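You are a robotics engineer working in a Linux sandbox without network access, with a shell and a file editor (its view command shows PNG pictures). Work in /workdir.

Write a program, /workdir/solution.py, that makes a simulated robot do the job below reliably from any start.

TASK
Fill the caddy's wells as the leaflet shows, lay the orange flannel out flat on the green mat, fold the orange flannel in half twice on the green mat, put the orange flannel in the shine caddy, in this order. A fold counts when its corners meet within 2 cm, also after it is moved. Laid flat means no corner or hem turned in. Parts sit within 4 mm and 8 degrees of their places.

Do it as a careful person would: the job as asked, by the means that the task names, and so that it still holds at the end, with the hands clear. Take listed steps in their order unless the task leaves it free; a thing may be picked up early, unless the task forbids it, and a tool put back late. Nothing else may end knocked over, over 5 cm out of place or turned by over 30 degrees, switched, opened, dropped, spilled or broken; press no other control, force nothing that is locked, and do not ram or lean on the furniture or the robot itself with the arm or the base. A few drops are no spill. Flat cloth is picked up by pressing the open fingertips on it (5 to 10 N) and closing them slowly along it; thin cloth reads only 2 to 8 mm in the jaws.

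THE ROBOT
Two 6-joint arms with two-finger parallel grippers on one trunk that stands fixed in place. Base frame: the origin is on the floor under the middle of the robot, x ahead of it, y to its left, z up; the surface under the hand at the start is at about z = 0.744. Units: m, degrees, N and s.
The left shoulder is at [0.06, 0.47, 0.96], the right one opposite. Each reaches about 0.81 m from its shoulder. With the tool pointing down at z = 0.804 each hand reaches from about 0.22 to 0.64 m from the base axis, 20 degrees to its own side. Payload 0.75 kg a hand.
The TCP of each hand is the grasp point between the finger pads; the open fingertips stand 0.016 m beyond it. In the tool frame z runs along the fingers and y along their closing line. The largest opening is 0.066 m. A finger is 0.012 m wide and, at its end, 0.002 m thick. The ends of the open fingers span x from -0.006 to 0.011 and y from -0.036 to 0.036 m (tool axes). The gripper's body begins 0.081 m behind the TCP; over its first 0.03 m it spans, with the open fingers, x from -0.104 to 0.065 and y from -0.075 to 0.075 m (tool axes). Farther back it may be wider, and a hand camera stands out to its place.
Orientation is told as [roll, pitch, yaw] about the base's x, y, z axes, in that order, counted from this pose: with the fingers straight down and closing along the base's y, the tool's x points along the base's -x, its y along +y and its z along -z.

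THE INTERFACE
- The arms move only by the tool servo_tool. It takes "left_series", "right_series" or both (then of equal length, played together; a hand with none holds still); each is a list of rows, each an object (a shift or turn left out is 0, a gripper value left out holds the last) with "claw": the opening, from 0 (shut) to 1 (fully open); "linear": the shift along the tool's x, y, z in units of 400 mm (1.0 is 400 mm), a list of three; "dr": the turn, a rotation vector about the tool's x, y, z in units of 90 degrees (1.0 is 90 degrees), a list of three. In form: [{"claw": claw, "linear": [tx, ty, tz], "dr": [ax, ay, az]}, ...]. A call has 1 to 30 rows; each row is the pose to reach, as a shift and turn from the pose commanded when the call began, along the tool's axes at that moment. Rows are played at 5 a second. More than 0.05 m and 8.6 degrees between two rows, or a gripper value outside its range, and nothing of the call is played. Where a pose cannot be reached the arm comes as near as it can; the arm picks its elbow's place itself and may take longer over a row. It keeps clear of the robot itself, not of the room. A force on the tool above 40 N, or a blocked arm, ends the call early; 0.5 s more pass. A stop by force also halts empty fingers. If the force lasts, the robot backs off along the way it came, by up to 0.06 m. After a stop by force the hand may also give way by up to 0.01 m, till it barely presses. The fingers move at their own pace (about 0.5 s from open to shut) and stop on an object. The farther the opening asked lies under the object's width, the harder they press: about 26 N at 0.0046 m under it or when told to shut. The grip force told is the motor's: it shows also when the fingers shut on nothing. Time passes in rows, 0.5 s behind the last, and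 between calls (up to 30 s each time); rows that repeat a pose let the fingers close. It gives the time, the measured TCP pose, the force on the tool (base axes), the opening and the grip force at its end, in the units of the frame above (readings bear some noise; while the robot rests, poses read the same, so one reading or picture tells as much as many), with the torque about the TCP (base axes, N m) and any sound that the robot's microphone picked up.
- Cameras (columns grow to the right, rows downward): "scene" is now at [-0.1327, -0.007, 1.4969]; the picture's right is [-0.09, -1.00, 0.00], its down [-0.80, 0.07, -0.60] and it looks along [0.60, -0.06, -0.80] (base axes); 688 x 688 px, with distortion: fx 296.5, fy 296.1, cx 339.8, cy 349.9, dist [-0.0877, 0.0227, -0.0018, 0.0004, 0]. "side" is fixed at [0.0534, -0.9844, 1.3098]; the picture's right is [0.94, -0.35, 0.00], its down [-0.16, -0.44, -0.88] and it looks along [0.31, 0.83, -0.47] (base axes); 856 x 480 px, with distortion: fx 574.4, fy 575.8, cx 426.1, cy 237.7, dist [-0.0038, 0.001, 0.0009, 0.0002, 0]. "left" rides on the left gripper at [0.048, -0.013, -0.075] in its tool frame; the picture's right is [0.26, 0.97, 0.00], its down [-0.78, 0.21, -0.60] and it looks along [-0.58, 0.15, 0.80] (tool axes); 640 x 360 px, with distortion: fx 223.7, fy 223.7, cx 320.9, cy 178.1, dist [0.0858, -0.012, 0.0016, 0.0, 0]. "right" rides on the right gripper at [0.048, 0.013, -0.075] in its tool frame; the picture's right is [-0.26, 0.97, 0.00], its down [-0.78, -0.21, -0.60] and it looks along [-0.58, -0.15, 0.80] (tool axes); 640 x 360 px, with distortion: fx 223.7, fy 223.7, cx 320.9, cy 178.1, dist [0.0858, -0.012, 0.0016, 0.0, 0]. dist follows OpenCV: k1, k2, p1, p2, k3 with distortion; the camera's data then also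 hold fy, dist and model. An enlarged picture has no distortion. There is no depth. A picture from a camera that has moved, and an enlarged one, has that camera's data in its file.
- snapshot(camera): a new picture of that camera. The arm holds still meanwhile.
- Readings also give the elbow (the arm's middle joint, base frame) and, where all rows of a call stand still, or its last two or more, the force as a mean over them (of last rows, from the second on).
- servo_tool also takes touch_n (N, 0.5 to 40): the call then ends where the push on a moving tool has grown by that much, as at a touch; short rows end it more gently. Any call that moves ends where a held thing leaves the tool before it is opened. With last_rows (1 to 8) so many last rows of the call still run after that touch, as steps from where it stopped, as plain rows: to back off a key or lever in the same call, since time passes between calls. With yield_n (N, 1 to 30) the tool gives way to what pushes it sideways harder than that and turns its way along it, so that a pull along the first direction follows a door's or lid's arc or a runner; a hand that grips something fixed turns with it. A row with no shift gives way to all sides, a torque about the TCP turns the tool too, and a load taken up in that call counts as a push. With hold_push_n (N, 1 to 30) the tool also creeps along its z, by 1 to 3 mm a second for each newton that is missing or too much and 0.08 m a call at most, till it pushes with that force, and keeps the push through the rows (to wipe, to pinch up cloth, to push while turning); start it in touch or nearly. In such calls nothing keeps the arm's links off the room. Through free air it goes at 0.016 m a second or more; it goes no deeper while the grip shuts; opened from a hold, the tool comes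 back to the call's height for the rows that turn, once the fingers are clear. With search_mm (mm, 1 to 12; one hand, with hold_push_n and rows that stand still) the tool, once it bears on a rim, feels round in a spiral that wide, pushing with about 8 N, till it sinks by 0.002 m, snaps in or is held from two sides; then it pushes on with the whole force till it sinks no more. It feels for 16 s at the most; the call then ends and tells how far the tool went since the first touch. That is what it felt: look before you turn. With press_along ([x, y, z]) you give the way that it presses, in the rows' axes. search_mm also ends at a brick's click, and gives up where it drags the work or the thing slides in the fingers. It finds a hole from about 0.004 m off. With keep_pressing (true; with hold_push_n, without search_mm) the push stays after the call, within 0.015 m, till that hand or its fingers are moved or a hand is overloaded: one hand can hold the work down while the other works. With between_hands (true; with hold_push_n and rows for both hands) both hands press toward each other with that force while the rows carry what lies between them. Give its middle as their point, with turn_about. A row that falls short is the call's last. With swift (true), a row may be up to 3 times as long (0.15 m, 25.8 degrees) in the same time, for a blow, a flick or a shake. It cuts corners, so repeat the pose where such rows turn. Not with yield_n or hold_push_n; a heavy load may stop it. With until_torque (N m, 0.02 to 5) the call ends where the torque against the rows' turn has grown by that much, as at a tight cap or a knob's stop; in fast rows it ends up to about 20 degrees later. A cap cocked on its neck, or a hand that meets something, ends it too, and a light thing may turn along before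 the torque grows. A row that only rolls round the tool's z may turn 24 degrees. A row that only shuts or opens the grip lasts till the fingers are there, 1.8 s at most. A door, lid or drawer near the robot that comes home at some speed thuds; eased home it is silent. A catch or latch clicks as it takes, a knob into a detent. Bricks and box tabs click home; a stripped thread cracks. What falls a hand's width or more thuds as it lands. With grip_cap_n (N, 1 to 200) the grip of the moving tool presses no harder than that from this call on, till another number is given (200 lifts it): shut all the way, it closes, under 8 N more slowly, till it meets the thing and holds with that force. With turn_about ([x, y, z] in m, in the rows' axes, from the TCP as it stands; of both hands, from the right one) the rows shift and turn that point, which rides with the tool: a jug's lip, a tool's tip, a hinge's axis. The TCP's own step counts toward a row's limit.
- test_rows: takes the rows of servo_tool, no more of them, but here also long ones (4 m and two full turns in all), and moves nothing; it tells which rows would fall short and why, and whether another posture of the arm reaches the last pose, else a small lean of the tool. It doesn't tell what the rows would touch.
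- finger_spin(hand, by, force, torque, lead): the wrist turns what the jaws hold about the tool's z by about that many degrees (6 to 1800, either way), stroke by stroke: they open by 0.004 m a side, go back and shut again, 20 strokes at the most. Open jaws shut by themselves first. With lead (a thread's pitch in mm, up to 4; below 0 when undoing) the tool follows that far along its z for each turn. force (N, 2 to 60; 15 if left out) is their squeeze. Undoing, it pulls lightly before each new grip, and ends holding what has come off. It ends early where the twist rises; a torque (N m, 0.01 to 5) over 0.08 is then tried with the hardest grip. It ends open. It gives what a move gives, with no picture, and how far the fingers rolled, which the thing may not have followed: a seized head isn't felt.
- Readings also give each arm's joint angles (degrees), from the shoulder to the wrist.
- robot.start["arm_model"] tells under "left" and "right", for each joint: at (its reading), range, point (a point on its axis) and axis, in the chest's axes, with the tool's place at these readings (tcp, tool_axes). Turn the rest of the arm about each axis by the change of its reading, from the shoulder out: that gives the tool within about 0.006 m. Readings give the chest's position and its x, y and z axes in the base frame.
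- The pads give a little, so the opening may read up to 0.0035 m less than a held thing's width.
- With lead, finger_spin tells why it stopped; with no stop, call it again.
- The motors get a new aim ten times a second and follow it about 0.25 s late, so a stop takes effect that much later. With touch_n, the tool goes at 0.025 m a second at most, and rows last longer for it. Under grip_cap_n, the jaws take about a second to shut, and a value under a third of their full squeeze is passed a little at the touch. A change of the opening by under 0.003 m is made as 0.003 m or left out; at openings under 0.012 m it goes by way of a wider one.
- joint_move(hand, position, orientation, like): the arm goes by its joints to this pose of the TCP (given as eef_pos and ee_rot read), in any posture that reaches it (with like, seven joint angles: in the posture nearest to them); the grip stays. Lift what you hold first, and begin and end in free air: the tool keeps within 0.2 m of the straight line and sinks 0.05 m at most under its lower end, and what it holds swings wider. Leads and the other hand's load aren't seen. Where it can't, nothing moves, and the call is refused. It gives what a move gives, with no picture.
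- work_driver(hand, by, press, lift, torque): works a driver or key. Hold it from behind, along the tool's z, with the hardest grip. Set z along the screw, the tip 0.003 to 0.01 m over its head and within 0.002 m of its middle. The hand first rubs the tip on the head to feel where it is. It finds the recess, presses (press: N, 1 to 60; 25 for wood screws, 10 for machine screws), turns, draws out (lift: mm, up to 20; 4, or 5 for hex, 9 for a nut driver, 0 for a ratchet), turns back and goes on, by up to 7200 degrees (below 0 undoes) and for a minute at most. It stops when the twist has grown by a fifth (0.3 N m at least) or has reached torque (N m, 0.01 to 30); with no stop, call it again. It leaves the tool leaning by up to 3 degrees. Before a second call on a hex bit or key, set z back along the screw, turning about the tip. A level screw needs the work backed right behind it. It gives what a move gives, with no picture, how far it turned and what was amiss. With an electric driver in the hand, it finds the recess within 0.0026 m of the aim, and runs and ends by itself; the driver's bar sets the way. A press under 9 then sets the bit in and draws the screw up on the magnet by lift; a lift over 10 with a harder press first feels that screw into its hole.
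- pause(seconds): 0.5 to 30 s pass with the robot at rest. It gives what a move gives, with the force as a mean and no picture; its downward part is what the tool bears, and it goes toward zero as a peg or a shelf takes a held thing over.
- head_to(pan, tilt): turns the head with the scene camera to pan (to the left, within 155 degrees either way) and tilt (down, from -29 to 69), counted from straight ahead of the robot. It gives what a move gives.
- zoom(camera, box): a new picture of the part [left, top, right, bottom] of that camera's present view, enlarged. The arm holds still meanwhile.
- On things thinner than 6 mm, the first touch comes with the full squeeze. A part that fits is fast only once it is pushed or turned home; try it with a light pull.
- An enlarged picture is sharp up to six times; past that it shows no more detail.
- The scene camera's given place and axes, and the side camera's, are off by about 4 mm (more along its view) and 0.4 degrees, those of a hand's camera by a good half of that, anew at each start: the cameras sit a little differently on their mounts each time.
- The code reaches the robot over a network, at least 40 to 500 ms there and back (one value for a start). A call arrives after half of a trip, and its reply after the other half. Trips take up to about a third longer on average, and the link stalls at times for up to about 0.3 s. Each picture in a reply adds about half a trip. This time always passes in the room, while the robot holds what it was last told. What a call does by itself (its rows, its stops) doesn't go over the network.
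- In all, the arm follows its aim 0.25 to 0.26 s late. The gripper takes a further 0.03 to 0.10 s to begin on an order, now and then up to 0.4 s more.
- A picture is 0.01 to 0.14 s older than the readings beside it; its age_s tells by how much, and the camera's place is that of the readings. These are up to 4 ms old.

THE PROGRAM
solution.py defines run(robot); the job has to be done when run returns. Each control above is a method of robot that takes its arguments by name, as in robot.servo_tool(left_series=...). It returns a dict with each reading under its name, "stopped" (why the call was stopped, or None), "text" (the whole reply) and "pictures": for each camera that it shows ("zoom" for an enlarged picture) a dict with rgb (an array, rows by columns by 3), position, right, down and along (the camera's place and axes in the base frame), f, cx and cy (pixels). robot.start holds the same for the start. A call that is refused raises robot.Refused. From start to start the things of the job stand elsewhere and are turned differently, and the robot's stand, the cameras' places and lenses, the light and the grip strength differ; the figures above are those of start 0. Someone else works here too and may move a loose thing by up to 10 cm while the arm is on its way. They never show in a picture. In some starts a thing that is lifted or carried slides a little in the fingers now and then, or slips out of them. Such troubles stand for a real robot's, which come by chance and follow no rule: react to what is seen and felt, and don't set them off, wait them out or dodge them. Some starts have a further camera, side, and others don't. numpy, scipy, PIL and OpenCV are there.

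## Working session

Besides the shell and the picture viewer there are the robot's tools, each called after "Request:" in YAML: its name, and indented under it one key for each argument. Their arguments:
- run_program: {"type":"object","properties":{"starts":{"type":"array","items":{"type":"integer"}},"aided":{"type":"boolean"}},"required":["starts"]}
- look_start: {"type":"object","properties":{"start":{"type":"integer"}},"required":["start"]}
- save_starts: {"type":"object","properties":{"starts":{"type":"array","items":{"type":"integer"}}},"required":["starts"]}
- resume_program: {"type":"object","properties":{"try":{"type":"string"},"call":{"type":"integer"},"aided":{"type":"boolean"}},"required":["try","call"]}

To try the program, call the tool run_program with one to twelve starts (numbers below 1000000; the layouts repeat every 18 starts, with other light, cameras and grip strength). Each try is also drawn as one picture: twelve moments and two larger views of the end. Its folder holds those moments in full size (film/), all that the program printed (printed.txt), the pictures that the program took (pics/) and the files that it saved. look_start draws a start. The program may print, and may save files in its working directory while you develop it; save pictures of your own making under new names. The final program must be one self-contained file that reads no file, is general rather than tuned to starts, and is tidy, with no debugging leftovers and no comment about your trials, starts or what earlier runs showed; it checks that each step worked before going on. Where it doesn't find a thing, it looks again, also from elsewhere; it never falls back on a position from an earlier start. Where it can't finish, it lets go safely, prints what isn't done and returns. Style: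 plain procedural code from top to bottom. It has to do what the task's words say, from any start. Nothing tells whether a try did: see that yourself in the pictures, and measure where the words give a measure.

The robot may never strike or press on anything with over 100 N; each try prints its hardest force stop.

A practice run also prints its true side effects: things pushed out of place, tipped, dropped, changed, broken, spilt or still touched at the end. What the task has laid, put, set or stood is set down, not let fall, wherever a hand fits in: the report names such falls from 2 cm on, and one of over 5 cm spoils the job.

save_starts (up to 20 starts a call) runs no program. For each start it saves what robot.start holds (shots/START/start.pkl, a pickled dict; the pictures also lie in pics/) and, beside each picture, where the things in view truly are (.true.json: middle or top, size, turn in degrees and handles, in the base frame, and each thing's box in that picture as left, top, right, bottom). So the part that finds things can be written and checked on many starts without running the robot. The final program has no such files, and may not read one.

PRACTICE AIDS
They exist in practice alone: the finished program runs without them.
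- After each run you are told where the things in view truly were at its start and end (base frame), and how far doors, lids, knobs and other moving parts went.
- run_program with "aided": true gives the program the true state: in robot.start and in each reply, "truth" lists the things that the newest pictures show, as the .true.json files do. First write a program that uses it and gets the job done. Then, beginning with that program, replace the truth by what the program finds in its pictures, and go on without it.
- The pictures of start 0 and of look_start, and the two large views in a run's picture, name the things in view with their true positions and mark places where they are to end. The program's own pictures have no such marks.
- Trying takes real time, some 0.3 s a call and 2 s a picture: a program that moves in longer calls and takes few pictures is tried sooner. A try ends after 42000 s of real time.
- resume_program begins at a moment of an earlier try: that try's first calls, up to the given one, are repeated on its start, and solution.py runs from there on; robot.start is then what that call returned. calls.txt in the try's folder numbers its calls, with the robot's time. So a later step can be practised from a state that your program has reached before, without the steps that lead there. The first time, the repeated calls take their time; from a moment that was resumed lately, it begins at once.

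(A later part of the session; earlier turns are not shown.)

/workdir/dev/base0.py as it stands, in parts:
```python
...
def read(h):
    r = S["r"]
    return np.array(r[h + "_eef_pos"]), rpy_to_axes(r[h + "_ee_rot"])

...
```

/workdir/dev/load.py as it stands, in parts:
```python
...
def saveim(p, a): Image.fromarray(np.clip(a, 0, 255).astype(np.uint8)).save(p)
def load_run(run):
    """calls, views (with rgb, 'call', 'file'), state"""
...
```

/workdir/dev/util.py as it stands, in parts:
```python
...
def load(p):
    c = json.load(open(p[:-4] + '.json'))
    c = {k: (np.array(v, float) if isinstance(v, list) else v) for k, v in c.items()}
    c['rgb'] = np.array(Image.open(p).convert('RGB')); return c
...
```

```bash
cd /workdir && cut -c1-200 runs/110_start31/log.txt | tail -32; sed -n 200,502p dev/30_parts.py
```

```text
133 t205 SEEN dauber 4 0.26 [0.2057 0.0076 0.74  ] [-0.0349 -0.9994  0.    ] [0.375, -0.359, 0.768] 111
135 t209 SEEN dauber 5 0.27 [ 0.3199 -0.3186  0.759 ] [0. 0. 1.] [0.375, -0.359, 0.768] 111
135 t209 SEEN dauber 5 0.30 [ 0.3062 -0.3412  0.759 ] [-0.809  -0.5878  0.    ] [0.375, -0.359, 0.768] 111
137 t213 SEEN dauber 6 0.32 [ 0.3156 -0.454   0.759 ] [0. 0. 1.] [0.375, -0.359, 0.768] 111
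137 t213 SEEN dauber 6 0.48 [ 0.3418 -0.4446  0.759 ] [0.9511 0.309  0.    ] [0.375, -0.359, 0.768] 111
140 t223 SEEN dauber 7 0.19 [0.5601 0.2811 0.74  ] [0. 0. 1.] [0.375, -0.359, 0.768] 111
140 t223 SEEN dauber 7 0.23 [0.5608 0.3462 0.74  ] [-0.766  -0.6428  0.    ] [0.375, -0.359, 0.768] 111
142 t226 SEEN dauber 8 0.18 [0.5352 0.1982 0.74  ] [0. 0. 1.] [0.375, -0.359, 0.768] 111
142 t226 SEEN dauber 8 0.29 [0.5375 0.2044 0.74  ] [-0.2756  0.9613  0.    ] [0.375, -0.359, 0.768] 111
145 t237 SEEN dauber 9 0.02 [ 0.411  -0.0745  0.744 ] [0. 0. 1.] [0.375, -0.359, 0.768] 111
145 t237 SEEN dauber 9 0.09 [0.5385 0.068  0.744 ] [0.9703 0.2419 0.    ] [0.375, -0.359, 0.768] 111
147 t240 SEEN dauber 10 0.20 [ 0.4125 -0.3099  0.746 ] [0. 0. 1.] [0.375, -0.359, 0.768] 111
147 t240 SEEN dauber 10 0.28 [ 0.5287 -0.3092  0.746 ] [-0.9994  0.0349  0.    ] [0.375, -0.359, 0.768] 111
149 t244 SEEN dauber 11 0.32 [ 0.3606 -0.4441  0.759 ] [0. 0. 1.] [0.375, -0.359, 0.768] 111
149 t244 SEEN dauber 11 0.49 [ 0.3689 -0.3496  0.746 ] [0.809  0.5878 0.    ] [0.375, -0.359, 0.768] 111
149 t244 Traceback (most recent call last):
  File "solution.py", line 2531, in run
    f(robot)
    ~^^^^^^^
  File "solution.py", line 2620, in run
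    fill_wells()
    ~~~~~~~~~~^^
  File "solution.py", line 1463, in fill_wells
    fill_well(empty[0])
    ~~~~~~~~~^^^^^^^^^^
  File "solution.py", line 1425, in fill_well
    place, axis, things = find_part(number)
                          ~~~~~~~~~^^^^^^^^
  File "solution.py", line 1126, in find_part
    raise Trouble(f"the {PARTS[number]['name']} was not found")
<run_path>.Trouble: the dauber was not found

    circle, normals = ring(WELL_RADII[number], 90)
    for reach in (12, 6, 3):
        good, pixels, across = find_edges(view, at_height(place, DECK_Z) + circle, normals, reach, well_to_wood, free)
        fit = least_squares(lambda x: np.r_[edge_misses(view, at_height(x, DECK_Z) + circle[good], pixels, across),
                                            (x - well_place(number)[:2]) / 0.003],
                            place[:2], loss="soft_l1", x_scale=0.002)
        place = at_height(fit.x, TRAY_Z)
    log("WELL", 1000 * (place - well_place(number)), np.sum(np.abs(fit.fun[:-2]) < 1.0))
    return place if np.sum(np.abs(fit.fun[:-2]) < 1.0) >= 12 else None


def leaning_top(views, number):
    """The top of a part that leans in its well, as some pictures show it, or None."""
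    part, well, matches = PARTS[number], well_place(number), []
    feet = np.concatenate([around(well + z * UP, 0.004, 0.002) for z in (0.002, 0.005, 0.008, 0.011)])
    if coloured(views[0], [well + 0.007 * UP + ring(0.3 * WELL_RADII[number], 12)[0]], GREEN)[0] > 0.5:
        return None
    for axis in (unit(UP + slope * way) for slope in np.arange(0.1, 0.9, 0.06) for way in LYING):
        scores = np.mean([match_part(view, part, feet, axis, 0.002) for view in views], 0)
        matches.append((scores.max(), feet[scores.argmax()] + part["height"] * axis))
    score, top = max(matches, key=lambda match: match[0])
    log("LEANING %.2f" % score, top - well, thing(part["name"])["tilt"])
    return top if score > 0.45 - 0.1 * (len(views) - 1) else None


def look_at_wells():
    """Finds the caddy and notes which wells hold their parts. The hands must be out of the way. Gives the picture."""
    view = find_caddy([k for k in range(4) if k not in state["filled"]])
    matches = [spot_part(view, part, around(well_place(k), 0.006, 0.002)) for k, part in enumerate(PARTS)]
    state["filled"] = [k for k, (score, place, _) in enumerate(matches)
                       if score > 0.42 and np.linalg.norm(place - well_place(k)) < 0.006]
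    log("WELLS", state["filled"], [("%.2f" % m[0], np.round(1000 * (m[1] - well_place(k))[:2])) for k, m in enumerate(matches)])
    return view


# ---------------------------------------------------------------- filling the wells

CLEAR_Z = BENCH_Z + 0.1  # over the tallest part
PITCHES = np.radians([0, -8, 8, -16, 16, 24, 32])


def open_width(part):
    return min(2 * part["radius"] + 0.018, FULL_OPENING)


def holds(hand):
    return opening(hand) > 0.008


def hand_room(pose, width, things):
    """How far the hand, open this wide, stays from things: upright cylinders, each as x, y, radius and top."""
    x, y, radius, top = np.transpose(things)
    points = np.stack([np.c_[x, y, np.maximum(top - drop, BENCH_Z)] for drop in (0.0, 0.02, 0.04)])
    along, across, deep = np.moveaxis((points - pose[0]) @ pose[1], -1, 0)
    rise = TIP - deep
    front, back = (np.where(rise < start, 0.008 + 0.3 * rise, size) for start, size in ((0.09, 0.13), (0.07, 0.07)))
    room = np.hypot(np.maximum(np.maximum(-along - front, along - back), 0),
                    np.maximum(np.abs(across) - np.minimum(width / 2 + 0.004 + 0.55 * rise, 0.08), 0)) - radius
    return room.min(initial=0.015, where=rise > -0.005)


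def best_grip(hand, part, place, things, pitches):
    """The tool axes and pitch that leave the fingers round a standing part most room, the wrist turned little."""
    natural, tips, width = bearing(outward(hand, place)), place + part["grip"] * UP, open_width(part)
    options = sorted((0.002 * abs(roll) + 0.012 * abs(pitch)
                      - hand_room(tips_at(tips, pitched(natural + roll, pitch)), width, things), natural + roll, pitch)
                     for roll in np.radians(np.arange(-120, 121, 10)) for pitch in pitches)
    for _, facing, pitch in options:
        if is_free(hand, *tips_at(tips, pitched(facing, pitch)), width):
            return pitched(facing, pitch), pitch
    return None, None


def over(hand, point, axes):
    """The pose with the fingertips at a point, drawn toward the shoulder if the arm can't reach that."""
    position = tips_at(point, axes)[0]
    for _ in range(20):
        if not within_reach(hand, position, axes):
            position = position - 0.004 * outward(hand, position)
    return position, axes


def withdraw(hand, part):
    """Opens the jaws and lifts the hand over all parts."""
    set_jaws({hand: open_width(part)}, 2)
    move(hand, *over(hand, at_height(held_point(hand), CLEAR_Z), state["goal"][hand][1]), step=0.015)
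    reset_aim(hand)


def grip_point(part, place, axis, axes):
    if axis[2]:
        return place + part["grip"] * UP
    return foot_of(part, place, axis) + part["waist"] * axis + 0.007 * axes[:, 2]


def pick(hand, part, place, axis, axes):
    """Grips a part, guided by the hand's camera. Gives its foot in the tool's axes, or None with the hand up."""
    set_jaws({hand: open_width(part)})
    approach({hand: over(hand, at_height(grip_point(part, place, axis, axes), CLEAR_Z), axes)}, 0.0)
    top = place[2] + (part["height"] if axis[2] else 2 * part["radius"]) + 0.012
    for _ in range(2):
        seen = close_look(hand, part, place, axis)
        if seen is None:
            break
        axes = turn(UP * (1 - axis[2]) * (bearing(seen[1]) - bearing(axis))) @ axes
        place, axis = seen
        if move(hand, *tips_at(at_height(grip_point(part, place, axis, axes), top), axes), step=0.015)["stopped"]:
            break
    else:
        settle([hand], 0.0015, 2)
        if not move(hand, *tips_at(grip_point(part, place, axis, axes), axes), step=0.01)["stopped"]:
            settle([hand], 0.001, 2)
            set_jaws({hand: 0.0}, 2)
            show(hand, "gripped")
            if abs(opening(hand) + 0.0015 - 2 * part["radius"]) < 0.005:
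                position, axes = hand_pose(hand)
                return (foot_of(part, place, axis) - position) @ axes * [1, 0, 1]
    withdraw(hand, part)
    return None


def carry(hand, foot, points, axes, step=0.018):
    """Takes a held part's foot through points. False if the part is lost."""
    for point in points:
        if holds(hand):
            move(hand, *over(hand, point + axes @ (FINGERTIP - foot), axes), step=step)
    return holds(hand)


def set_off(hand, foot, end, axes, things):
    """Carries a held part toward an end, low while the way is clear, and lifts it. Gives that end at this height."""
    first = state["goal"][hand]
    start = first[0] + first[1] @ foot
    length = np.linalg.norm((end - start)[:2])
    x, y, radius, top = np.transpose(things)
    along, across, _ = to_frame(np.r_[start[:2], bearing(end - start)], np.c_[x, y, top]).T
    near = (along > 0) & (along < length + 0.06) & (np.abs(across) < radius + 0.06)
    height = top.max(initial=MAT_Z, where=near) + 0.025
    share = max((along - radius - 0.085).min(initial=length, where=near), 0.0) / (length + 0.001)
    low = at_height(start + share * (end - start), max(start[2], MAT_Z + 0.018))
    carry(hand, foot, [at_height(start, low[2])], first[1])
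    carry(hand, foot, [low, at_height(low, height)], blend(hand, first, (end, axes), share, False)[1])
    return at_height(end, height)


def stand_on_mat(hand, part, foot, spot, axes, things):
    """Carries a held part to a spot, lowers it till it bears and lets go. False if it was lost on the way."""
    held = carry(hand, foot, [set_off(hand, foot, spot, axes, things), spot + 0.022 * UP], axes)
    if held:
        play({hand: [state["aim"][hand]] * 9}, **push_down([hand], 3.0))
        show(hand, "stood")
        held = holds(hand)
    withdraw(hand, part)
    return held


def stand_up(part, place, axis, spot, things):
    """Takes a fallen part with the fingers slanting toward its foot, tips it upright and stands it at a spot."""
    options = []
    for slant, skew, hand in itertools.product(np.radians([-35, -25, -12, 0, 15]), (0, 0.15, -0.15, 0.3, -0.3), HANDS):
        axes = pitched(bearing(axis) + skew, slant)
        pose = tips_at(grip_point(part, place, axis, axes), axes)
        if is_free(hand, *pose, open_width(part)):
            options.append((slant + abs(skew) - 60 * min(hand_room(pose, open_width(part), things), 0.004),
                            slant, skew, hand))
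    if not options:
        state["out of reach"].append(place)
        return
    _, slant, skew, hand = min(options)
    axes = pitched(bearing(axis) + skew, slant)
    log("STAND UP", hand, slant, skew)
    park([other(hand)])
    foot = pick(hand, part, place, axis, axes)
    if foot is not None:
        carry(hand, foot, [at_height(foot_of(part, place, axis), CLEAR_Z)], axes)
        for pitch, facing in itertools.product(slant + np.radians(np.arange(90, 0, -4)), (1.9, 2.2, 1.6, 2.5)):
            axes = pitched(-SIDE[hand] * facing, pitch)
            if is_free(hand, spot + part["radius"] * math.cos(pitch - slant) * UP - axes @ foot, axes):
                break
        log("TIPPED", math.degrees(pitch - slant), facing)
        carry(hand, foot, [at_height(spot, CLEAR_Z)], axes)
        stand_on_mat(hand, part, foot, spot + part["radius"] * math.cos(pitch - slant) * UP, axes, things)


def insert(number, foot, axes, things):
    """Carries the part in the right hand over the tray to its well and sinks it in. False if it didn't go in."""
    def foot_now():
        position, frame = hand_pose("right")
        return position + frame @ foot

    part, behind = PARTS[number], 0.075 * heading(state["caddy"][2])
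    entry = set_off("right", foot, from_frame(state["caddy"], [WELLS[0, 0], CADDY_HALF[1], 0.0]) + behind, axes, things)
    lookout_point = at_height(well_place(number) - 0.008 * level(axes[:, 0]), DECK_Z + 0.045)
    if not carry("right", foot, [entry, lookout_point + behind, lookout_point], axes):
        return False
    view = hand_view("right")
    foot = held_foot(view, part, foot)
    well = well_seen(view, number, foot)
    if well is None or not carry("right", foot, [at_height(well, DECK_Z + 0.005)], axes, 0.012):
        return False
    settle(["right"], (0.0007, 0.0007, 0.0025), 12)
    show("right", "over well")
    carry("right", foot, [at_height(well, DECK_Z - 0.0045)], axes, 0.002)
    show("right", "tried %.4f" % (DECK_Z - foot_now()[2]))
    deepest = min(part["grip"] - 0.004, DECK_Z - TRAY_Z - 0.001)  # the fingertips must stay out of the well
    if foot_now()[2] < DECK_Z - 0.004 and state["readings"]["right_wrist_force"][2] < 9.0:
        carry("right", foot, [at_height(well, DECK_Z - deepest)], axes, 0.003)
    elif holds("right") and deepest > 0.01:
        play({"right": [state["aim"]["right"]] * 3}, search_mm=4, **push_down(["right"], 6.0))
        take_stock("right")
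    show("right", "seated %.4f" % (DECK_Z - foot_now()[2]))
    return foot_now()[2] < DECK_Z - 0.65 * deepest and np.linalg.norm((foot_now() - well)[:2]) < 0.007


def straighten(number, view):
    """Brings the top of a part that leans in its well over that well, between loose jaws. False if none leans there."""
    part, well, top = PARTS[number], well_place(number), leaning_top([view], number)
    if top is None:
        return False
    end, natural = well + max(part["height"] - 0.016, 0.015) * UP, bearing(outward("right", well))
    options = [pitched(bearing(top - well) + side * angle, pitch) for angle in np.radians([90, 70, 110, 50])
               for pitch in PITCHES for side in (1, -1) if abs(wrapped(bearing(top - well) + side * angle - natural)) < 2.1]
    axes = next((axes for axes in options if all(is_free("right", *tips_at(point, axes)) for point in (top, end))), None)
    if axes is None:
        return False
    set_jaws({"right": open_width(part)})
    approach({"right": over("right", at_height(top, CLEAR_Z + 0.01), axes)}, 0.0)
    top = leaning_top([view, hand_view("right")], number)
    if top is not None:
        start = at_height(top + 0.008 * unit(well - top), max(top[2] - 0.016, end[2]))
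        follow({"right": [tips_at(start + height * UP, axes) for height in (0.025, 0.0)]}, step=0.008)
        set_jaws({"right": 2 * girth(part, part["height"] - 0.008) + 0.003}, 3)
        if not move("right", *tips_at(end, axes), step=0.003)["stopped"]:
            settle(["right"], 0.001, 3)
            set_jaws({"right": 0.0}, 3)
    withdraw("right", part)
    return True


def free_spot(things):
    """A place on the mat or beside it where both hands reach, as far as need be from other things."""
    x, y, radius, _ = np.transpose(things)
    spots = [np.array([max(0.32, state["mat"][0] - 0.14) + ahead, -0.015 + aside, 0.0])
             for ahead in (0.0, 0.05, 0.1) for aside in (0.0, 0.02, -0.03)]
    return surface_at(max(spots, key=lambda spot: (np.hypot(x - spot[0], y - spot[1]) - radius).min(initial=0.05)))


def hand_over(part, place, spot, things):
    """The nearer hand stands a part at a spot. False if it did not get there."""
    hand = nearer_first(place)[0]
    axes, pitch = best_grip(hand, part, place, things, PITCHES)
    spot_axes = None if axes is None else best_grip(hand, part, spot, things, [pitch])[0]
    if spot_axes is None:
        state["out of reach"].append(place)
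        return False
    park([other(hand)])
    foot = pick(hand, part, place, UP, axes)
    return foot is not None and stand_on_mat(hand, part, foot, spot, spot_axes, things)


def fill_well(number):
    """One try at a well: the left hand stands the part on the mat, where the right hand takes it."""
    part = PARTS[number]
    place, axis, things = find_part(number)
    spot = free_spot(things)
    if not axis[2]:
        stand_up(part, place, axis, spot, things)
        return
    well_axes, pitch = best_grip("right", part, well_place(number), things, PITCHES)
    spot_axes = None if well_axes is None else best_grip("right", part, spot, things, [pitch])[0]
    if spot_axes is None:
        raise Trouble(f"the well of the {part['name']} is out of reach")
    log("WELL GRIP", pitch, math.degrees(attitude(well_axes)[0]))
    axes = best_grip("right", part, place, things, [pitch])[0]
    if axes is None:
        if not hand_over(part, place, spot, things):
            return
        place, axes = spot, spot_axes
    park(["left"])
    foot = pick("right", part, place, UP, axes)
    if foot is None:
        return
    if not insert(number, foot, well_axes, things) and holds("right"):
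        carry("right", foot, [at_height(held_point("right"), CLEAR_Z + 0.02)], well_axes)
        reset_aim("right")
        stand_on_mat("right", part, foot, spot, spot_axes, things)
    else:
        withdraw("right", part)


def fill_wells():
    """Fills the wells in the leaflet's order, looking at all of them after each try."""
    state["filled"], state["doubted"], state["out of reach"] = [], {}, []
    for _ in range(24):
        park(HANDS)
        view = look_at_wells()
        empty = [number for number in range(4) if number not in state["filled"]]
        mark("wells%d" % _)
        if not empty:
            return
        if not straighten(empty[0], view):
            fill_well(empty[0])
    raise Trouble("the wells could not all be filled")
```

```bash
cd /workdir && cut -c1-170 runs/110_start31/log.txt | sed -n '/MARK wells1/,/dauber 4/p' | head -40; sed -n 1,199p dev/30_parts.py
```

```text
65 t88 MARK wells1
67 t88 SEEN dauber 0 0.74 [0.2949 0.2181 0.74  ] [0. 0. 1.] [0.297, 0.221, 0.779] 0
67 t88 WELL GRIP 0.0 65.96739976270212
70 t96 CLOSE left dauber 0.75 [0.2951 0.2159 0.74  ] [0. 0. 1.] [0.297, 0.221, 0.779]
72 t97 CLOSE left dauber 0.74 [0.2951 0.216  0.74  ] [0. 0. 1.] [0.297, 0.221, 0.779]
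79 t105 gripped left [0.2987 0.2113 0.7764] miss [ 1.9 -2.2  2.4] [-0.7 -0.7 -0.1] F [3.7, -4.5, -0.5] w 0.0264 24.5
85 t117 stood left [ 0.3209 -0.0239  0.7811] miss [ -2.1  -3.1 -21.2] [-0.9 -0.5  0. ] F [1.6, -0.9, 6.2] w 0.0264 25.1
92 t131 CLOSE right dauber 0.75 [ 0.3203 -0.0158  0.744 ] [0. 0. 1.] [0.323, -0.014, 0.783]
94 t132 CLOSE right dauber 0.74 [ 0.3205 -0.0162  0.744 ] [0. 0. 1.] [0.323, -0.014, 0.783]
101 t141 gripped right [ 0.3208 -0.0138  0.7775] miss [-1.2 -0.2 -0.5] [-0.3  0.1  0.5] F [6.8, 9.9, -0.6] w 0.0264 22.8
108 t151 HELD 0.009 0.52 0.50 [ 0.4 -1.   0. ] 0.0264
108 t151 WELL [-0.1177  0.3703  0.    ] 64
115 t158 over well right [ 0.3263 -0.3907  0.8062] miss [ 0.2 -0.6 -0.3] [-0.1  0.1  0.1] F [-5.8, -0.3, 1.8] w 0.0264 22.5
116 t159 tried 0.0065 right [ 0.3249 -0.3912  0.795 ] miss [-1.1 -1.1 -2. ] [-0.1  0.4  0. ] F [0.3, 1.7, 7.1] w 0.0264 21.8
117 t161 seated 0.0115 right [ 0.3273 -0.3874  0.79  ] miss [1.2 2.8 0.6] [ 0.5 -0.2 -0.2] F [-2.7, 5.1, 11.2] w 0.0264 22.3
123 t169 WELLS [0] [('0.88', array([-1., -1.])), ('0.21', array([-5.,  5.])), ('0.03', array([ 1., -2.])), ('0.21', array([-3.,  3.]))]
123 t169 MARK wells2
125 t169 SEEN dauber 0 0.34 [0.6607 0.4777 0.74  ] [0. 0. 1.] [0.375, -0.359, 0.768] 111
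125 t169 SEEN dauber 0 0.32 [0.6206 0.279  0.74  ] [ 0.7193 -0.6947  0.    ] [0.375, -0.359, 0.768] 111
126 t169 SEEN dauber 1 0.26 [ 0.6595 -0.3174  0.74  ] [0. 0. 1.] [0.375, -0.359, 0.768] 111
126 t169 SEEN dauber 1 0.38 [ 0.3421 -0.44    0.759 ] [ 0.9848 -0.1736  0.    ] [0.375, -0.359, 0.768] 111
128 t191 SEEN dauber 2 0.16 [0.2096 0.3139 0.74  ] [0. 0. 1.] [0.375, -0.359, 0.768] 111
128 t191 SEEN dauber 2 0.22 [0.2273 0.3295 0.74  ] [-0.0698  0.9976  0.    ] [0.375, -0.359, 0.768] 111
130 t195 SEEN dauber 3 0.33 [0.2875 0.1516 0.74  ] [0. 0. 1.] [0.375, -0.359, 0.768] 111
130 t195 SEEN dauber 3 0.30 [0.3105 0.1368 0.74  ] [-0.7431  0.6691  0.    ] [0.375, -0.359, 0.768] 111
133 t205 SEEN dauber 4 0.18 [ 0.2099 -0.0153  0.74  ] [0. 0. 1.] [0.375, -0.359, 0.768] 111


# ---------------------------------------------------------------- seeing the parts

# Colours as weights of log red, green and blue, and the range of their sum, taken relative to the bench.
RED, WOOD, GREY = ((1, -1, 0), 0.4, 3.0), ((1, 0, -1), 0.25, 1.15), ((1, 0, -1), -0.4, 0.2)
BLACK, PALE, WARM = ((1, 1, 1), -9.0, -1.0), ((1, 1, 1), -0.3, 9.0), ((1, 0, -1), 0.3, 2.0)
GREEN = ((-1, 1, 0), 0.1, 3.0)
# The parts in the order of the leaflet and of the wells, in metres from their feet. "profile" gives heights and radii,
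# "rims" the heights of sharp edges, "top" the colour on top and "bands" that of the side at some heights. "grip" is the
# height of the fingertips on a standing part. A fallen one is taken at its "waist", and its axis slopes by "droop".
PARTS = [
    {"name": "wax tin", "radius": 0.028, "height": 0.027, "grip": 0.010, "waist": 0.02, "droop": 0.0,
     "profile": ([0.0, 0.0175, 0.018, 0.0262], [0.027, 0.027, 0.028, 0.028]), "rims": [0.0, 0.018, 0.0262],
     "top": WARM, "bands": [(0.022, RED)]},
    {"name": "dauber", "radius": 0.014, "height": 0.078, "grip": 0.018, "waist": 0.022, "droop": 0.1,
     "profile": ([0.001, 0.0165, 0.017, 0.027, 0.033, 0.048, 0.07, 0.078],
                 [0.0135, 0.0123, 0.014, 0.014, 0.007, 0.0065, 0.009, 0.005]), "rims": [0.001, 0.017, 0.027, 0.078],
     "top": WOOD, "bands": [(0.009, BLACK), (0.055, WOOD)]},
    {"name": "cream jar", "radius": 0.022, "height": 0.048, "grip": 0.018, "waist": 0.026, "droop": 0.0,
     "profile": ([0.001, 0.033, 0.036, 0.0473], [0.022, 0.022, 0.021, 0.021]), "rims": [0.001, 0.033, 0.036, 0.0473],
     "top": GREY, "bands": [(0.042, BLACK), (0.006, PALE)]},
    {"name": "edge dye bottle", "radius": 0.0165, "height": 0.075, "grip": 0.020, "waist": 0.04, "droop": 0.0,
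     "profile": ([0.001, 0.003, 0.057, 0.061, 0.0615, 0.0745], [0.016, 0.0165, 0.0165, 0.0145, 0.0116, 0.0116]),
     "rims": [0.001, 0.0745], "top": GREY, "bands": [(0.068, BLACK)]}]
LYING = [heading(angle) for angle in np.radians(np.arange(0, 360, 12))]


def girth(part, z):
    return np.interp(z, *part["profile"], left=0.0, right=0.0)


def outline_marks(part, eye):
    """Points on the edges that a part shows to an eye in its own xz plane, and the way that these edges run."""
    points, tangents = [], []
    for z in part["rims"]:
        circle, normals = ring(girth(part, z), round(1300 * girth(part, z)))
        points += list(circle + z * UP)
        tangents += list(np.cross(normals, UP))
    for z in np.arange(0.003, part["height"] - 0.002, 0.004):
        slope = (girth(part, z + 0.0002) - girth(part, z - 0.0002)) / 0.0004
        cosine = (girth(part, z) + slope * (eye[2] - z)) / eye[0]
        for angle in (math.acos(cosine), -math.acos(cosine)) if abs(cosine) < 1 else ():
            points.append(girth(part, z) * heading(angle) + z * UP)
            tangents.append(unit(slope * heading(angle) + UP))
    points, tangents = np.array(points), np.array(tangents)
    sight = (eye - points) / np.linalg.norm(eye - points, axis=1, keepdims=True)
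    x, y, z = np.moveaxis(points + np.arange(0.001, 0.1, 0.001)[:, None, None] * sight, -1, 0)
    hidden = np.any(np.hypot(x, y) < girth(part, z) - 1e-4, 0)
    return points[~hidden], tangents[~hidden]


def edge_field(view, blur):
    """For each pixel, the doubled direction of its colour edge, of unit length where that edge is distinct."""
    if ("edges", blur) not in view:
        across, down = (cv2.Sobel(log_colours(view, blur), -1, *order) / 8 for order in ((1, 0), (0, 1)))
        view["edges", blur] = (np.stack([(across ** 2 - down ** 2).sum(-1), 2 * (across * down).sum(-1)], -1)
                               / ((across ** 2 + down ** 2).sum(-1, keepdims=True) + (0.05 / blur) ** 2))
    return view["edges", blur]


def foot_of(part, place, axis):
    """The foot of a part that stands at a place, or lies there with its middle."""
    return place + (1 - axis[2]) * ((part["radius"] + 0.022 * part["droop"]) * UP - part["height"] / 2 * axis)


def coloured(view, points, colour):
    """For each row of points, the share of them that a picture shows in this colour."""
    weights, low, high = colour
    values = (np.log(sample(view["rgb"], project(view, points)) + 6.0) - state["bench"]) @ weights
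    return np.mean((values > low) & (values < high), 1)


def match_part(view, part, feet, axis, cell):
    """How well a picture agrees with a part whose foot is at each of some points that lie near together."""
    if axis[2]:
        bands = [(ring(0.6 * girth(part, part["height"] - 0.003), 8)[0] + (part["height"] - 0.003) * UP, part["top"])]
    else:
        bands = [(ring(girth(part, z), 16)[0][[-2, -1, 0, 1, 2]] + z * UP, colour) for z, colour in part["bands"]]
        axis = unit(axis - part["droop"] * UP)
    eyes = view["position"] - feet
    toward = eyes - np.outer(eyes @ axis, axis)
    spans = np.linalg.norm(toward, axis=1, keepdims=True)
    frames = np.stack([toward / spans, np.cross(axis, toward / spans), 0 * toward + axis], 1)
    points, tangents = outline_marks(part, np.array([spans.mean(), 0.0, eyes.mean(0) @ axis]))
    marks = feet[:, None] + points @ frames
    pixels = project(view, marks)
    along = (project(view, marks + 0.001 * tangents @ frames) - pixels) @ [1, 1j]
    field = edge_field(view, max(1, round(0.4 * cell * view["f"] / np.linalg.norm(eyes.mean(0)))))
    agree = -(sample(field, pixels) @ [1, -1j] * (along / (np.abs(along) + 1e-9)) ** 2).real
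    shown = (sample(free_of_fingers(view), pixels) * (marks[..., 0] > hidden_before(view, marks[..., 2]))
             * ((marks - view["position"]) @ view["along"] > 0.02) * (marks[..., 2] > surface_at(feet)[:, 2:] - 0.005))
    tinted = np.prod([np.minimum(0.4 + coloured(view, feet[:, None] + band @ frames, colour), 1)
                      for band, colour in bands], 0)
    return (agree * shown).sum(1) / np.maximum(shown.sum(1), 0.6 * len(points)) * tinted


def around(place, reach, cell):
    return level_grid(place - reach, place + reach + cell / 2, cell, place[2]).reshape(-1, 3)


def fanned(axis, degrees):
    return [axis] if axis[2] else [turn(UP * math.radians(angle)) @ axis for angle in degrees]


def spot_part(view, part, places, axes=(UP,)):
    """The best match for a part near one of these places and along one of these axes: its score, place and axis."""
    tiles = np.floor((places - places.min(0))[:, :2] / 0.1) @ [1, 100]
    matches = []
    for axis in axes:
        for tile in np.unique(tiles):
            scores = match_part(view, part, foot_of(part, places[tiles == tile], axis), axis, 0.003)
            matches.append((scores.max(), places[tiles == tile][scores.argmax()], axis))
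    _, place, rough = max(matches, key=lambda match: match[0])
    near, matches = around(place, 0.003, 0.0005), []
    for axis in fanned(rough, range(-8, 9, 2)):
        scores = match_part(view, part, foot_of(part, near, axis), axis, 0.0005)
        matches.append((scores.max(), np.average(near, 0, np.maximum(scores - 0.9 * scores.max(), 1e-9)), axis))
    return max(matches, key=lambda match: match[0])


def bench_views():
    """Pictures of the bench, each with the places that it shows: from the scene camera, then from the hands'."""
    middle = state["mat"][1]
    for low, high in (((0.19, -0.1), (0.66, middle + 0.57)), ((0.19, middle - 0.52), (0.66, -0.08))):
        view = scene_zoom(corners_of(np.r_[np.add(low, high) / 2, 0], np.subtract(high, low) / 2, BENCH_Z + 0.03))
        yield view, surface_at(level_grid(low, high, 0.003, 0.0).reshape(-1, 3))
    for x, y in [(x, y) for x in (0.27, 0.46) for y in middle + np.arange(0.45, -0.4, -0.2)]:
        hand = "left" if y > 0 else "right"
        facing = -SIDE[hand] * math.pi / 3
        park([other(hand)])
        approach({hand: carrying(hand, np.array([x, y, 0.9]) - 0.04 * heading(facing), facing)}, 0.0)
        view = hand_view(hand)
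        state["bench"] = bench_seen(view)
        yield view, surface_at(around(np.array([x, y, 0.0]), 0.105, 0.003))


def find_part(number):
    """A part's place and axis, and the things that the fingers must keep off: x, y, radius and top of each."""
    wide = scene_view()
    state["bench"] = bench_seen(wide)
    things = [np.r_[point[:2], 0.0, WALL_Z] for point in from_frame(state["caddy"], box_outline(
        wide, state["caddy"], CADDY_HALF - 0.003, lambda side: WALL_Z, 25)[0]) if surface_at(point)[2] < DECK_Z]
    things += [np.r_[well_place(k)[:2], PARTS[k]["radius"], TRAY_Z + PARTS[k]["height"]] for k in state["filled"]]
    heap = map_flannel(wide, BENCH_LOW, BENCH_HIGH, 0.003)
    if heap is not None:
        things += [np.r_[point[:2], 0.0, BENCH_Z + 0.025] for point in heap["grid"][heap["mask"]][::20]]
    for count, (view, places) in enumerate(bench_views()):
        if count == 0:
            others = [(part, spot_part(view, part, places)) for k, part in enumerate(PARTS)
                      if k != number and k not in state["filled"]]
            things += [np.r_[place[:2], part["radius"], place[2] + part["height"]]
                       for part, (score, place, _) in others if score > 0.44]
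        for axes, least in (([UP], 0.47), (LYING, 0.52)):
            doubted = state["doubted"].setdefault((number, count, len(axes)), [])
            shunned = np.reshape(doubted + state["out of reach"], (-1, 3))
            fresh = np.all(np.linalg.norm(places[:, None] - shunned, axis=2) > 0.02, 1)
            score, place, axis = spot_part(view, PARTS[number], places[fresh], axes)
            log("SEEN", PARTS[number]["name"], count, "%.2f" % score, place, axis, thing(PARTS[number]["name"])["centre"], thing(PARTS[number]["name"])["tilt"])
            if score > least:
                if score < least + 0.13:
                    doubted.append(place)
                return place, axis, things
    raise Trouble(f"the {PARTS[number]['name']} was not found")


def close_look(hand, part, place, axis):
    """The place and axis of a part under a hand, as the hand's camera sees it, or None if it isn't there."""
    view = hand_view(hand)
    state["bench"] = bench_seen(view)
    score, place, axis = spot_part(view, part, around(place, 0.016, 0.002), fanned(axis, (-12, 0, 12)))
    log("CLOSE", hand, part["name"], "%.2f" % score, place, axis, thing(part["name"])["centre"])
    return (place, axis) if score > 0.56 else None


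def held_foot(view, part, foot):
    """The foot of an upright part in the fingers, in tool axes, with any slide or shift that the hand's camera shows."""
    position, axes = view["tool"]
    place = position + axes @ (foot + [0.0, -0.0011, 0.0])
    slides = place - np.outer(np.arange(-0.003, 0.025, 0.001), UP)
    scores = match_part(view, part, slides, UP, 0.003)
    if scores.max() > max(0.3, scores[:7].max() + 0.1):
        place = slides[scores.argmax()]
    near = around(place, 0.003, 0.00025)
    fits = match_part(view, part, near, UP, 0.0005) - 0.03 * (np.linalg.norm(near - place, axis=1) / 0.001) ** 2
    log("HELD", "%.3f %.2f %.2f" % (0.001 * scores.argmax() - 0.003, scores.max(), fits.max()), np.round(1000 * (near[fits.argmax()] - place) @ axes, 1), opening(view["hand"]))
    return (near[fits.argmax()] - position) @ axes


def well_place(number):
    return from_frame(state["caddy"], np.r_[WELLS[number], TRAY_Z])


def well_seen(view, number, foot):
    """Where a well is, from the arc of its rim that a hand's camera sees past the part held over it, or None."""
    place, free = well_place(number), free_of_fingers(view)
    body = [ring(radius + 0.0005, 16)[0] + z * UP for z, radius in zip(*PARTS[number]["profile"])]
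    covered = project(view, view["tool"][0] + view["tool"][1] @ foot + np.concatenate(body))
    cv2.fillConvexPoly(free, cv2.convexHull(np.int32(covered)), 0)
```

```bash
cd /workdir && cat > dev/_v.py <<'E'
exec(open('dev/load.py').read())
calls,views,st=load_run('runs/110_start31')
for k in range(113,121):
    n,a,r=calls[k]; print(k+1,n,{x:(len(y) if isinstance(y,list) else y) for x,y in a.items()},r['right_eef_pos'],r['right_wrist_force'],r['right_grip_width'],r.get('stopped'),re.findall(r'(?i)sound.*',r['text']))
ims=[cv2.resize(v['rgb'],(int(v['rgb'].shape[1]*420/v['rgb'].shape[0]),420)) for v in views if v['call'] in (108,123)]
saveim('pics/m.png',np.hstack(ims))
for v in views:
    if v['call'] in (65,108,123): print(v['call'],{k:(t.get('centre'),t.get('tilt')) for k,t in v['truth'].items() if k in('dauber','shine caddy')})
E
python3 dev/_v.py; grep -h "HELD\|tried\|seated\|WELLS" runs/1{08,09,10}_start*/log.txt | awk '/HELD/{h=$4; w=$NF} /tried/{t=$4} /seated/{s=$4; f=$(NF-3)} /WELLS/{if (h!="" && w<0.028) {split($0,a,"[][]"); print h,t,s,f,"[" a[2] "]"}; h=""}' | sort | column -c 200
```

```text
114 servo_tool {'right_series': 1} [0.3298, -0.387, 0.807] [5.6, 2.6, -3.9] 0.0264 None []
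115 servo_tool {'right_series': 1} [0.3334, -0.3887, 0.8061] [-5.8, -0.3, 1.8] 0.0264 None []
116 servo_tool {'right_series': 5} [0.3322, -0.3897, 0.7949] [0.3, 1.7, 7.1] 0.0264 None []
117 servo_tool {'right_series': 3} [0.3348, -0.3863, 0.79] [-2.7, 5.1, 11.2] 0.0264 None []
118 servo_tool {'right_series': 2} [0.332, -0.3905, 0.7858] [2.1, 0.4, 2.2] 0.0464 None []
119 servo_tool {'right_series': 5} [0.3372, -0.387, 0.8581] [0.5, 1.0, -4.3] 0.0464 None []
120 joint_move {'hand': 'right', 'position': 3, 'orientation': 3, 'like': 7} [0.3376, -0.387, 0.8596] [5.0, -0.7, -2.9] 0.0464 None []
121 servo_tool {'right_series': 17} [0.295, -0.6155, 1.0622] [0.1, 0.0, -3.9] 0.0464 None []
65 {'dauber': ([0.297, 0.221, 0.779], 0), 'shine caddy': ([0.435, -0.41, 0.756], 0)}
108 {'dauber': ([0.335, -0.386, 0.844], 1), 'shine caddy': ([0.435, -0.41, 0.756], 0)}
123 {'dauber': ([0.375, -0.359, 0.768], 111), 'shine caddy': ([0.435, -0.41, 0.756], 0)}bash: column: command not found
```

View /workdir/pics/m.png

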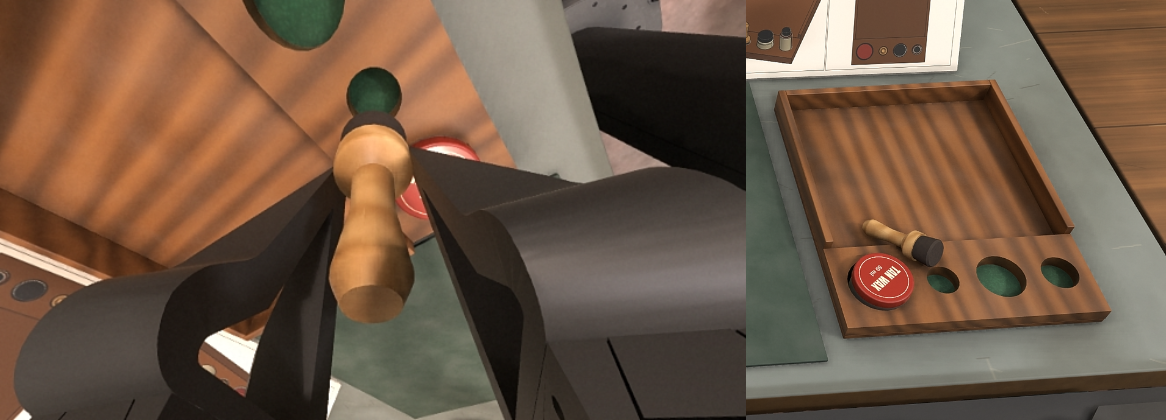

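```bash
cd /workdir && grep -h "HELD\|tried\|seated\|WELLS" runs/1{00,01,07,08,09,10}_start*/log.txt runs/093*/log.txt | awk '/HELD/{h=$4; w=$NF; t="";s=""} /tried/{t=$4; ft=$(NF-3)} /seated/{s=$4; f=$(NF-3)} /WELLS/{if (h!="" && (h>0.003 || ft+0>7 || f+0>9)) {split($0,a,"[][]"); printf "w%s h%s t%s F%s s%s F%s n%d\n", w,h,t,ft,s,f,length(a[2])/3+0.9}; if (h!="") n++; h=""} END{print n}' | sort | paste - - - | tr -d ']'
```

```text
346	w0.026 h-0.003 t0.0031 F16.2 s0.0167 F-0.8 n2	w0.0262 h-0.002 t0.0042 F16.6 s0.0158 F3.4 n2
w0.0263 h-0.003 t0.0029 F9.8 s0.0115 F0.9 n2	w0.0264 h-0.001 t0.0004 F16.3 s0.0141 F1.8 n2	w0.0264 h-0.001 t0.0027 F20.9 s0.0126 F0.7 n2
w0.0264 h-0.002 t0.0012 F14.7 s0.0133 F1.8 n2	w0.0264 h-0.002 t0.0021 F14.4 s0.0121 F1.2 n2	w0.0264 h-0.002 t0.0024 F21.6 s0.0029 F5.9 n1
w0.0264 h-0.002 t0.0026 F20.6 s0.0141 F-0.4 n2	w0.0264 h-0.002 t0.0059 F3.1 s0.0109 F13.7 n2	w0.0264 h-0.002 t0.0069 F4.0 s0.0105 F18.7 n2
w0.0264 h-0.003 t0.0019 F16.9 s0.0151 F4.0 n2	w0.0264 h-0.003 t0.0021 F19.2 s0.0152 F2.2 n2	w0.0264 h-0.003 t0.0030 F20.5 s0.0148 F3.2 n1
w0.0264 h0.000 t0.0019 F7.7 s0.0133 F0.5 n2	w0.0264 h0.000 t0.0027 F20.2 s0.0149 F4.0 n1	w0.0264 h0.000 t0.0027 F21.8 s0.0142 F3.2 n2
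w0.0264 h0.000 t0.0031 F10.6 s0.0119 F1.6 n2	w0.0264 h0.001 t0.0006 F20.8 s0.0144 F0.9 n2	w0.0264 h0.001 t0.0013 F16.2 s0.0136 F1.9 n2
w0.0264 h0.001 t0.0032 F19.2 s0.0129 F5.0 n2	w0.0264 h0.001 t0.0052 F3.6 s0.0111 F12.0 n2	w0.0264 h0.002 t0.0025 F20.2 s0.0132 F0.4 n2
w0.0264 h0.003 t0.0026 F18.5 s0.0133 F2.6 n2	w0.0264 h0.003 t0.0028 F3.3 s0.0139 F9.8 n2	w0.0264 h0.003 t0.0059 F3.7 s0.0117 F9.7 n2
w0.0264 h0.003 t0.0068 F3.3 s0.0126 F9.5 n2	w0.0264 h0.004 t0.0044 F3.6 s0.0134 F3.4 n2	w0.0264 h0.005 t0.0062 F3.0 s0.0098 F16.4 n2
w0.0264 h0.005 t0.0069 F2.6 s0.0117 F12.7 n2	w0.0264 h0.007 t0.0045 F3.4 s0.0127 F3.4 n2	w0.0264 h0.007 t0.0053 F3.6 s0.0122 F3.6 n2
w0.0264 h0.007 t0.0063 F4.3 s0.0107 F14.1 n2	w0.0264 h0.008 t0.0055 F4.0 s0.0127 F4.1 n2	w0.0264 h0.008 t0.0067 F2.4 s0.0137 F3.1 n2
w0.0264 h0.008 t0.0073 F3.2 s0.0119 F13.6 n2	w0.0264 h0.009 t0.0010 F19.3 s0.0045 F12.4 n1	w0.0264 h0.009 t0.0065 F7.1 s0.0115 F11.2 n1
w0.0265 h0.000 t0.0028 F13.8 s0.0139 F2.3 n2	w0.0265 h0.002 t0.0005 F15.5 s0.0117 F0.7 n2	w0.0265 h0.002 t0.0013 F15.1 s0.0120 F0.7 n2
w0.0265 h0.003 t-0.0003 F14.4 s0.0140 F0.0 n2	w0.0265 h0.004 t0.0011 F16.6 s0.0143 F1.1 n2	w0.0265 h0.004 t0.0030 F14.0 s0.0162 F3.6 n2
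w0.0266 h0.007 t0.0062 F3.0 s0.0141 F4.6 n2	w0.0303 h-0.001 t0.0048 F13.2 s0.0129 F3.5 n4	w0.0303 h-0.003 t0.0040 F13.0 s0.0138 F2.8 n4
w0.0304 h-0.002 t0.0039 F11.1 s0.0146 F4.9 n4	w0.0304 h0.000 t0.0006 F21.7 s0.0128 F2.6 n4	w0.0304 h0.001 t0.0030 F13.5 s0.0147 F2.8 n4
w0.0304 h0.006 t0.0056 F12.0 s0.0056 F7.9 n3	w0.0304 h0.007 t0.0063 F3.4 s0.0127 F3.0 n4	w0.0304 h0.009 t0.0068 F2.5 s0.0142 F2.8 n4
w0.0305 h0.000 t0.0067 F2.6 s0.0130 F9.9 n4	w0.0306 h-0.003 t0.0007 F25.4 s0.0141 F1.0 n4	w0.0306 h-0.003 t0.0029 F12.5 s0.0163 F1.7 n4
w0.0306 h0.000 t0.0010 F17.9 s0.0133 F1.4 n4	w0.0306 h0.001 t0.0000 F18.3 s0.0138 F-0.4 n4	w0.0306 h0.002 t0.0064 F3.1 s0.0103 F17.2 n4
w0.0306 h0.003 t0.0066 F3.2 s0.0093 F22.1 n4	w0.0306 h0.003 t0.0068 F4.1 s0.0080 F21.6 n4	w0.0306 h0.016 t0.0069 F3.0 s0.0136 F3.6 n4
w0.0307 h0.001 t0.0043 F12.4 s0.0117 F1.0 n3	w0.0307 h0.003 t0.0059 F3.0 s0.0094 F14.0 n4	w0.0307 h0.003 t0.0062 F3.1 s0.0087 F15.9 n4
w0.0307 h0.003 t0.0069 F2.9 s0.0098 F15.2 n4	w0.0307 h0.004 t0.0070 F2.7 s0.0084 F19.6 n4	w0.0307 h0.015 t0.0067 F3.8 s0.0091 F16.4 n4
w0.0308 h-0.001 t0.0015 F20.5 s0.0144 F4.4 n4	w0.0308 h-0.002 t0.0017 F21.4 s0.0146 F3.8 n4	w0.031 h0.000 t0.0029 F11.6 s0.0115 F3.7 n4
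w0.0312 h0.014 t0.0069 F3.7 s0.0142 F5.3 n3	w0.0312 h0.020 t0.0067 F3.5 s0.0135 F7.9 n4	w0.0419 h0.008 t-0.0077 F2.4 s0.0001 F1.0 n2
w0.0422 h0.001 t0.0065 F2.8 s0.0110 F13.7 n3	w0.0422 h0.008 t0.0059 F3.1 s0.0124 F1.9 n3	w0.0425 h-0.003 t0.0057 F2.1 s0.0128 F9.2 n3
w0.0425 h0.001 t-0.0004 F21.7 s0.0130 F2.9 n3	w0.0425 h0.007 t0.0064 F2.6 s0.0133 F2.4 n3	w0.0426 h0.002 t-0.0009 F18.8 s0.0125 F-0.9 n3
w0.0426 h0.012 t0.0059 F2.6 s0.0131 F3.1 n3	w0.0426 h0.021 t0.0058 F2.7 s0.0138 F2.0 n3	w0.0427 h-0.001 t0.0055 F3.0 s0.0106 F15.4 n3
w0.0427 h-0.002 t0.0066 F3.1 s0.0120 F12.5 n3	w0.0428 h-0.001 t0.0007 F17.3 s0.0123 F1.6 n3	w0.0428 h-0.002 t0.0041 F5.8 s0.0106 F13.5 n3
w0.0428 h-0.002 t0.0062 F2.6 s0.0125 F12.5 n3	w0.0428 h-0.003 t0.0061 F4.1 s0.0111 F14.0 n3	w0.0428 h0.000 t-0.0001 F22.8 s0.0116 F6.4 n3
w0.0428 h0.000 t0.0021 F20.5 s0.0144 F4.7 n3	w0.0428 h0.001 t0.0059 F2.4 s0.0137 F10.4 n3	w0.0428 h0.002 t0.0011 F24.4 s0.0135 F4.7 n3
w0.0428 h0.002 t0.0056 F2.2 s0.0113 F11.3 n3	w0.0428 h0.007 t0.0049 F2.2 s0.0125 F3.2 n3	w0.0428 h0.011 t0.0015 F27.8 s0.0127 F-3.0 n3
w0.0429 h0.000 t0.0064 F2.8 s0.0114 F9.1 n3	w0.043 h-0.002 t0.0060 F2.5 s0.0118 F9.8 n3	w0.043 h0.000 t0.0065 F1.6 s0.0138 F10.2 n3
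w0.0535 h0.009 t0.0062 F3.0 s0.0066 F6.6 n1	w0.0536 h-0.001 t0.0051 F8.8 s0.0068 F7.8 n1	w0.0536 h-0.002 t0.0045 F10.1 s0.0045 F10.1 n1
w0.0536 h0.002 t0.0054 F3.9 s0.0055 F12.3 n1	w0.0536 h0.007 t0.0047 F2.6 s0.0059 F6.4 n1	w0.0536 h0.008 t0.0046 F3.7 s0.0064 F9.0 n1
w0.0536 h0.008 t0.0059 F3.0 s0.0067 F8.3 n1	w0.0537 h-0.001 t0.0041 F8.9 s0.0041 F11.0 n1	w0.0537 h-0.002 t0.0061 F4.2 s0.0062 F11.3 n1
w0.0538 h0.000 t0.0047 F8.0 s0.0047 F12.3 n1	w0.0538 h0.004 t0.0060 F3.9 s0.0060 F8.2 n1	w0.0539 h-0.003 t0.0041 F6.9 s0.0041 F10.9 n1
w0.0539 h0.001 t0.0065 F4.7 s0.0066 F10.4 n1	w0.054 h0.004 t0.0053 F3.1 s0.0063 F3.0 n1	w0.054 h0.005 t0.0050 F2.9 s0.0069 F3.0 n1
w0.054 h0.005 t0.0060 F2.5 s0.0080 F3.7 n1	w0.054 h0.008 t0.0074 F3.3 s0.0078 F3.1 n1	w0.054 h0.009 t0.0051 F3.5 s0.0051 F7.3 n1
w0.0541 h0.001 t0.0047 F6.8 s0.0047 F11.0 n1	w0.0541 h0.001 t0.0059 F3.3 s0.0067 F9.1 n1	w0.0541 h0.005 t0.0033 F8.0 s0.0033 F8.0 n0
w0.0541 h0.023 t0.0049 F2.6 s0.0060 F3.3 n1	w0.0542 h-0.001 t0.0052 F7.5 s0.0052 F9.1 n1	w0.0542 h0.001 t0.0057 F4.1 s0.0059 F9.8 n1
w0.0542 h0.004 t0.0048 F3.1 s0.0054 F7.9 n1	w0.0542 h0.009 t0.0040 F2.5 s0.0040 F2.5 n1	w0.0545 h0.001 t0.0022 F7.4 s0.0022 F7.4 n0
w0.0545 h0.004 t0.0050 F2.8 s0.0060 F5.7 n1	w0.0545 h0.004 t0.0059 F2.5 s0.0069 F2.9 n1	w0.0545 h0.004 t0.0060 F2.0 s0.0068 F4.8 n1
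w0.0546 h0.004 t0.0028 F5.1 s0.0028 F5.1 n0	w0.0547 h0.003 t0.0064 F2.1 s0.0069 F11.0 n1	w0.0547 h0.024 t0.0063 F3.1 s0.0073 F3.1 n1
w0.055 h0.021 t0.0063 F2.9 s0.0082 F2.6 n1		
```

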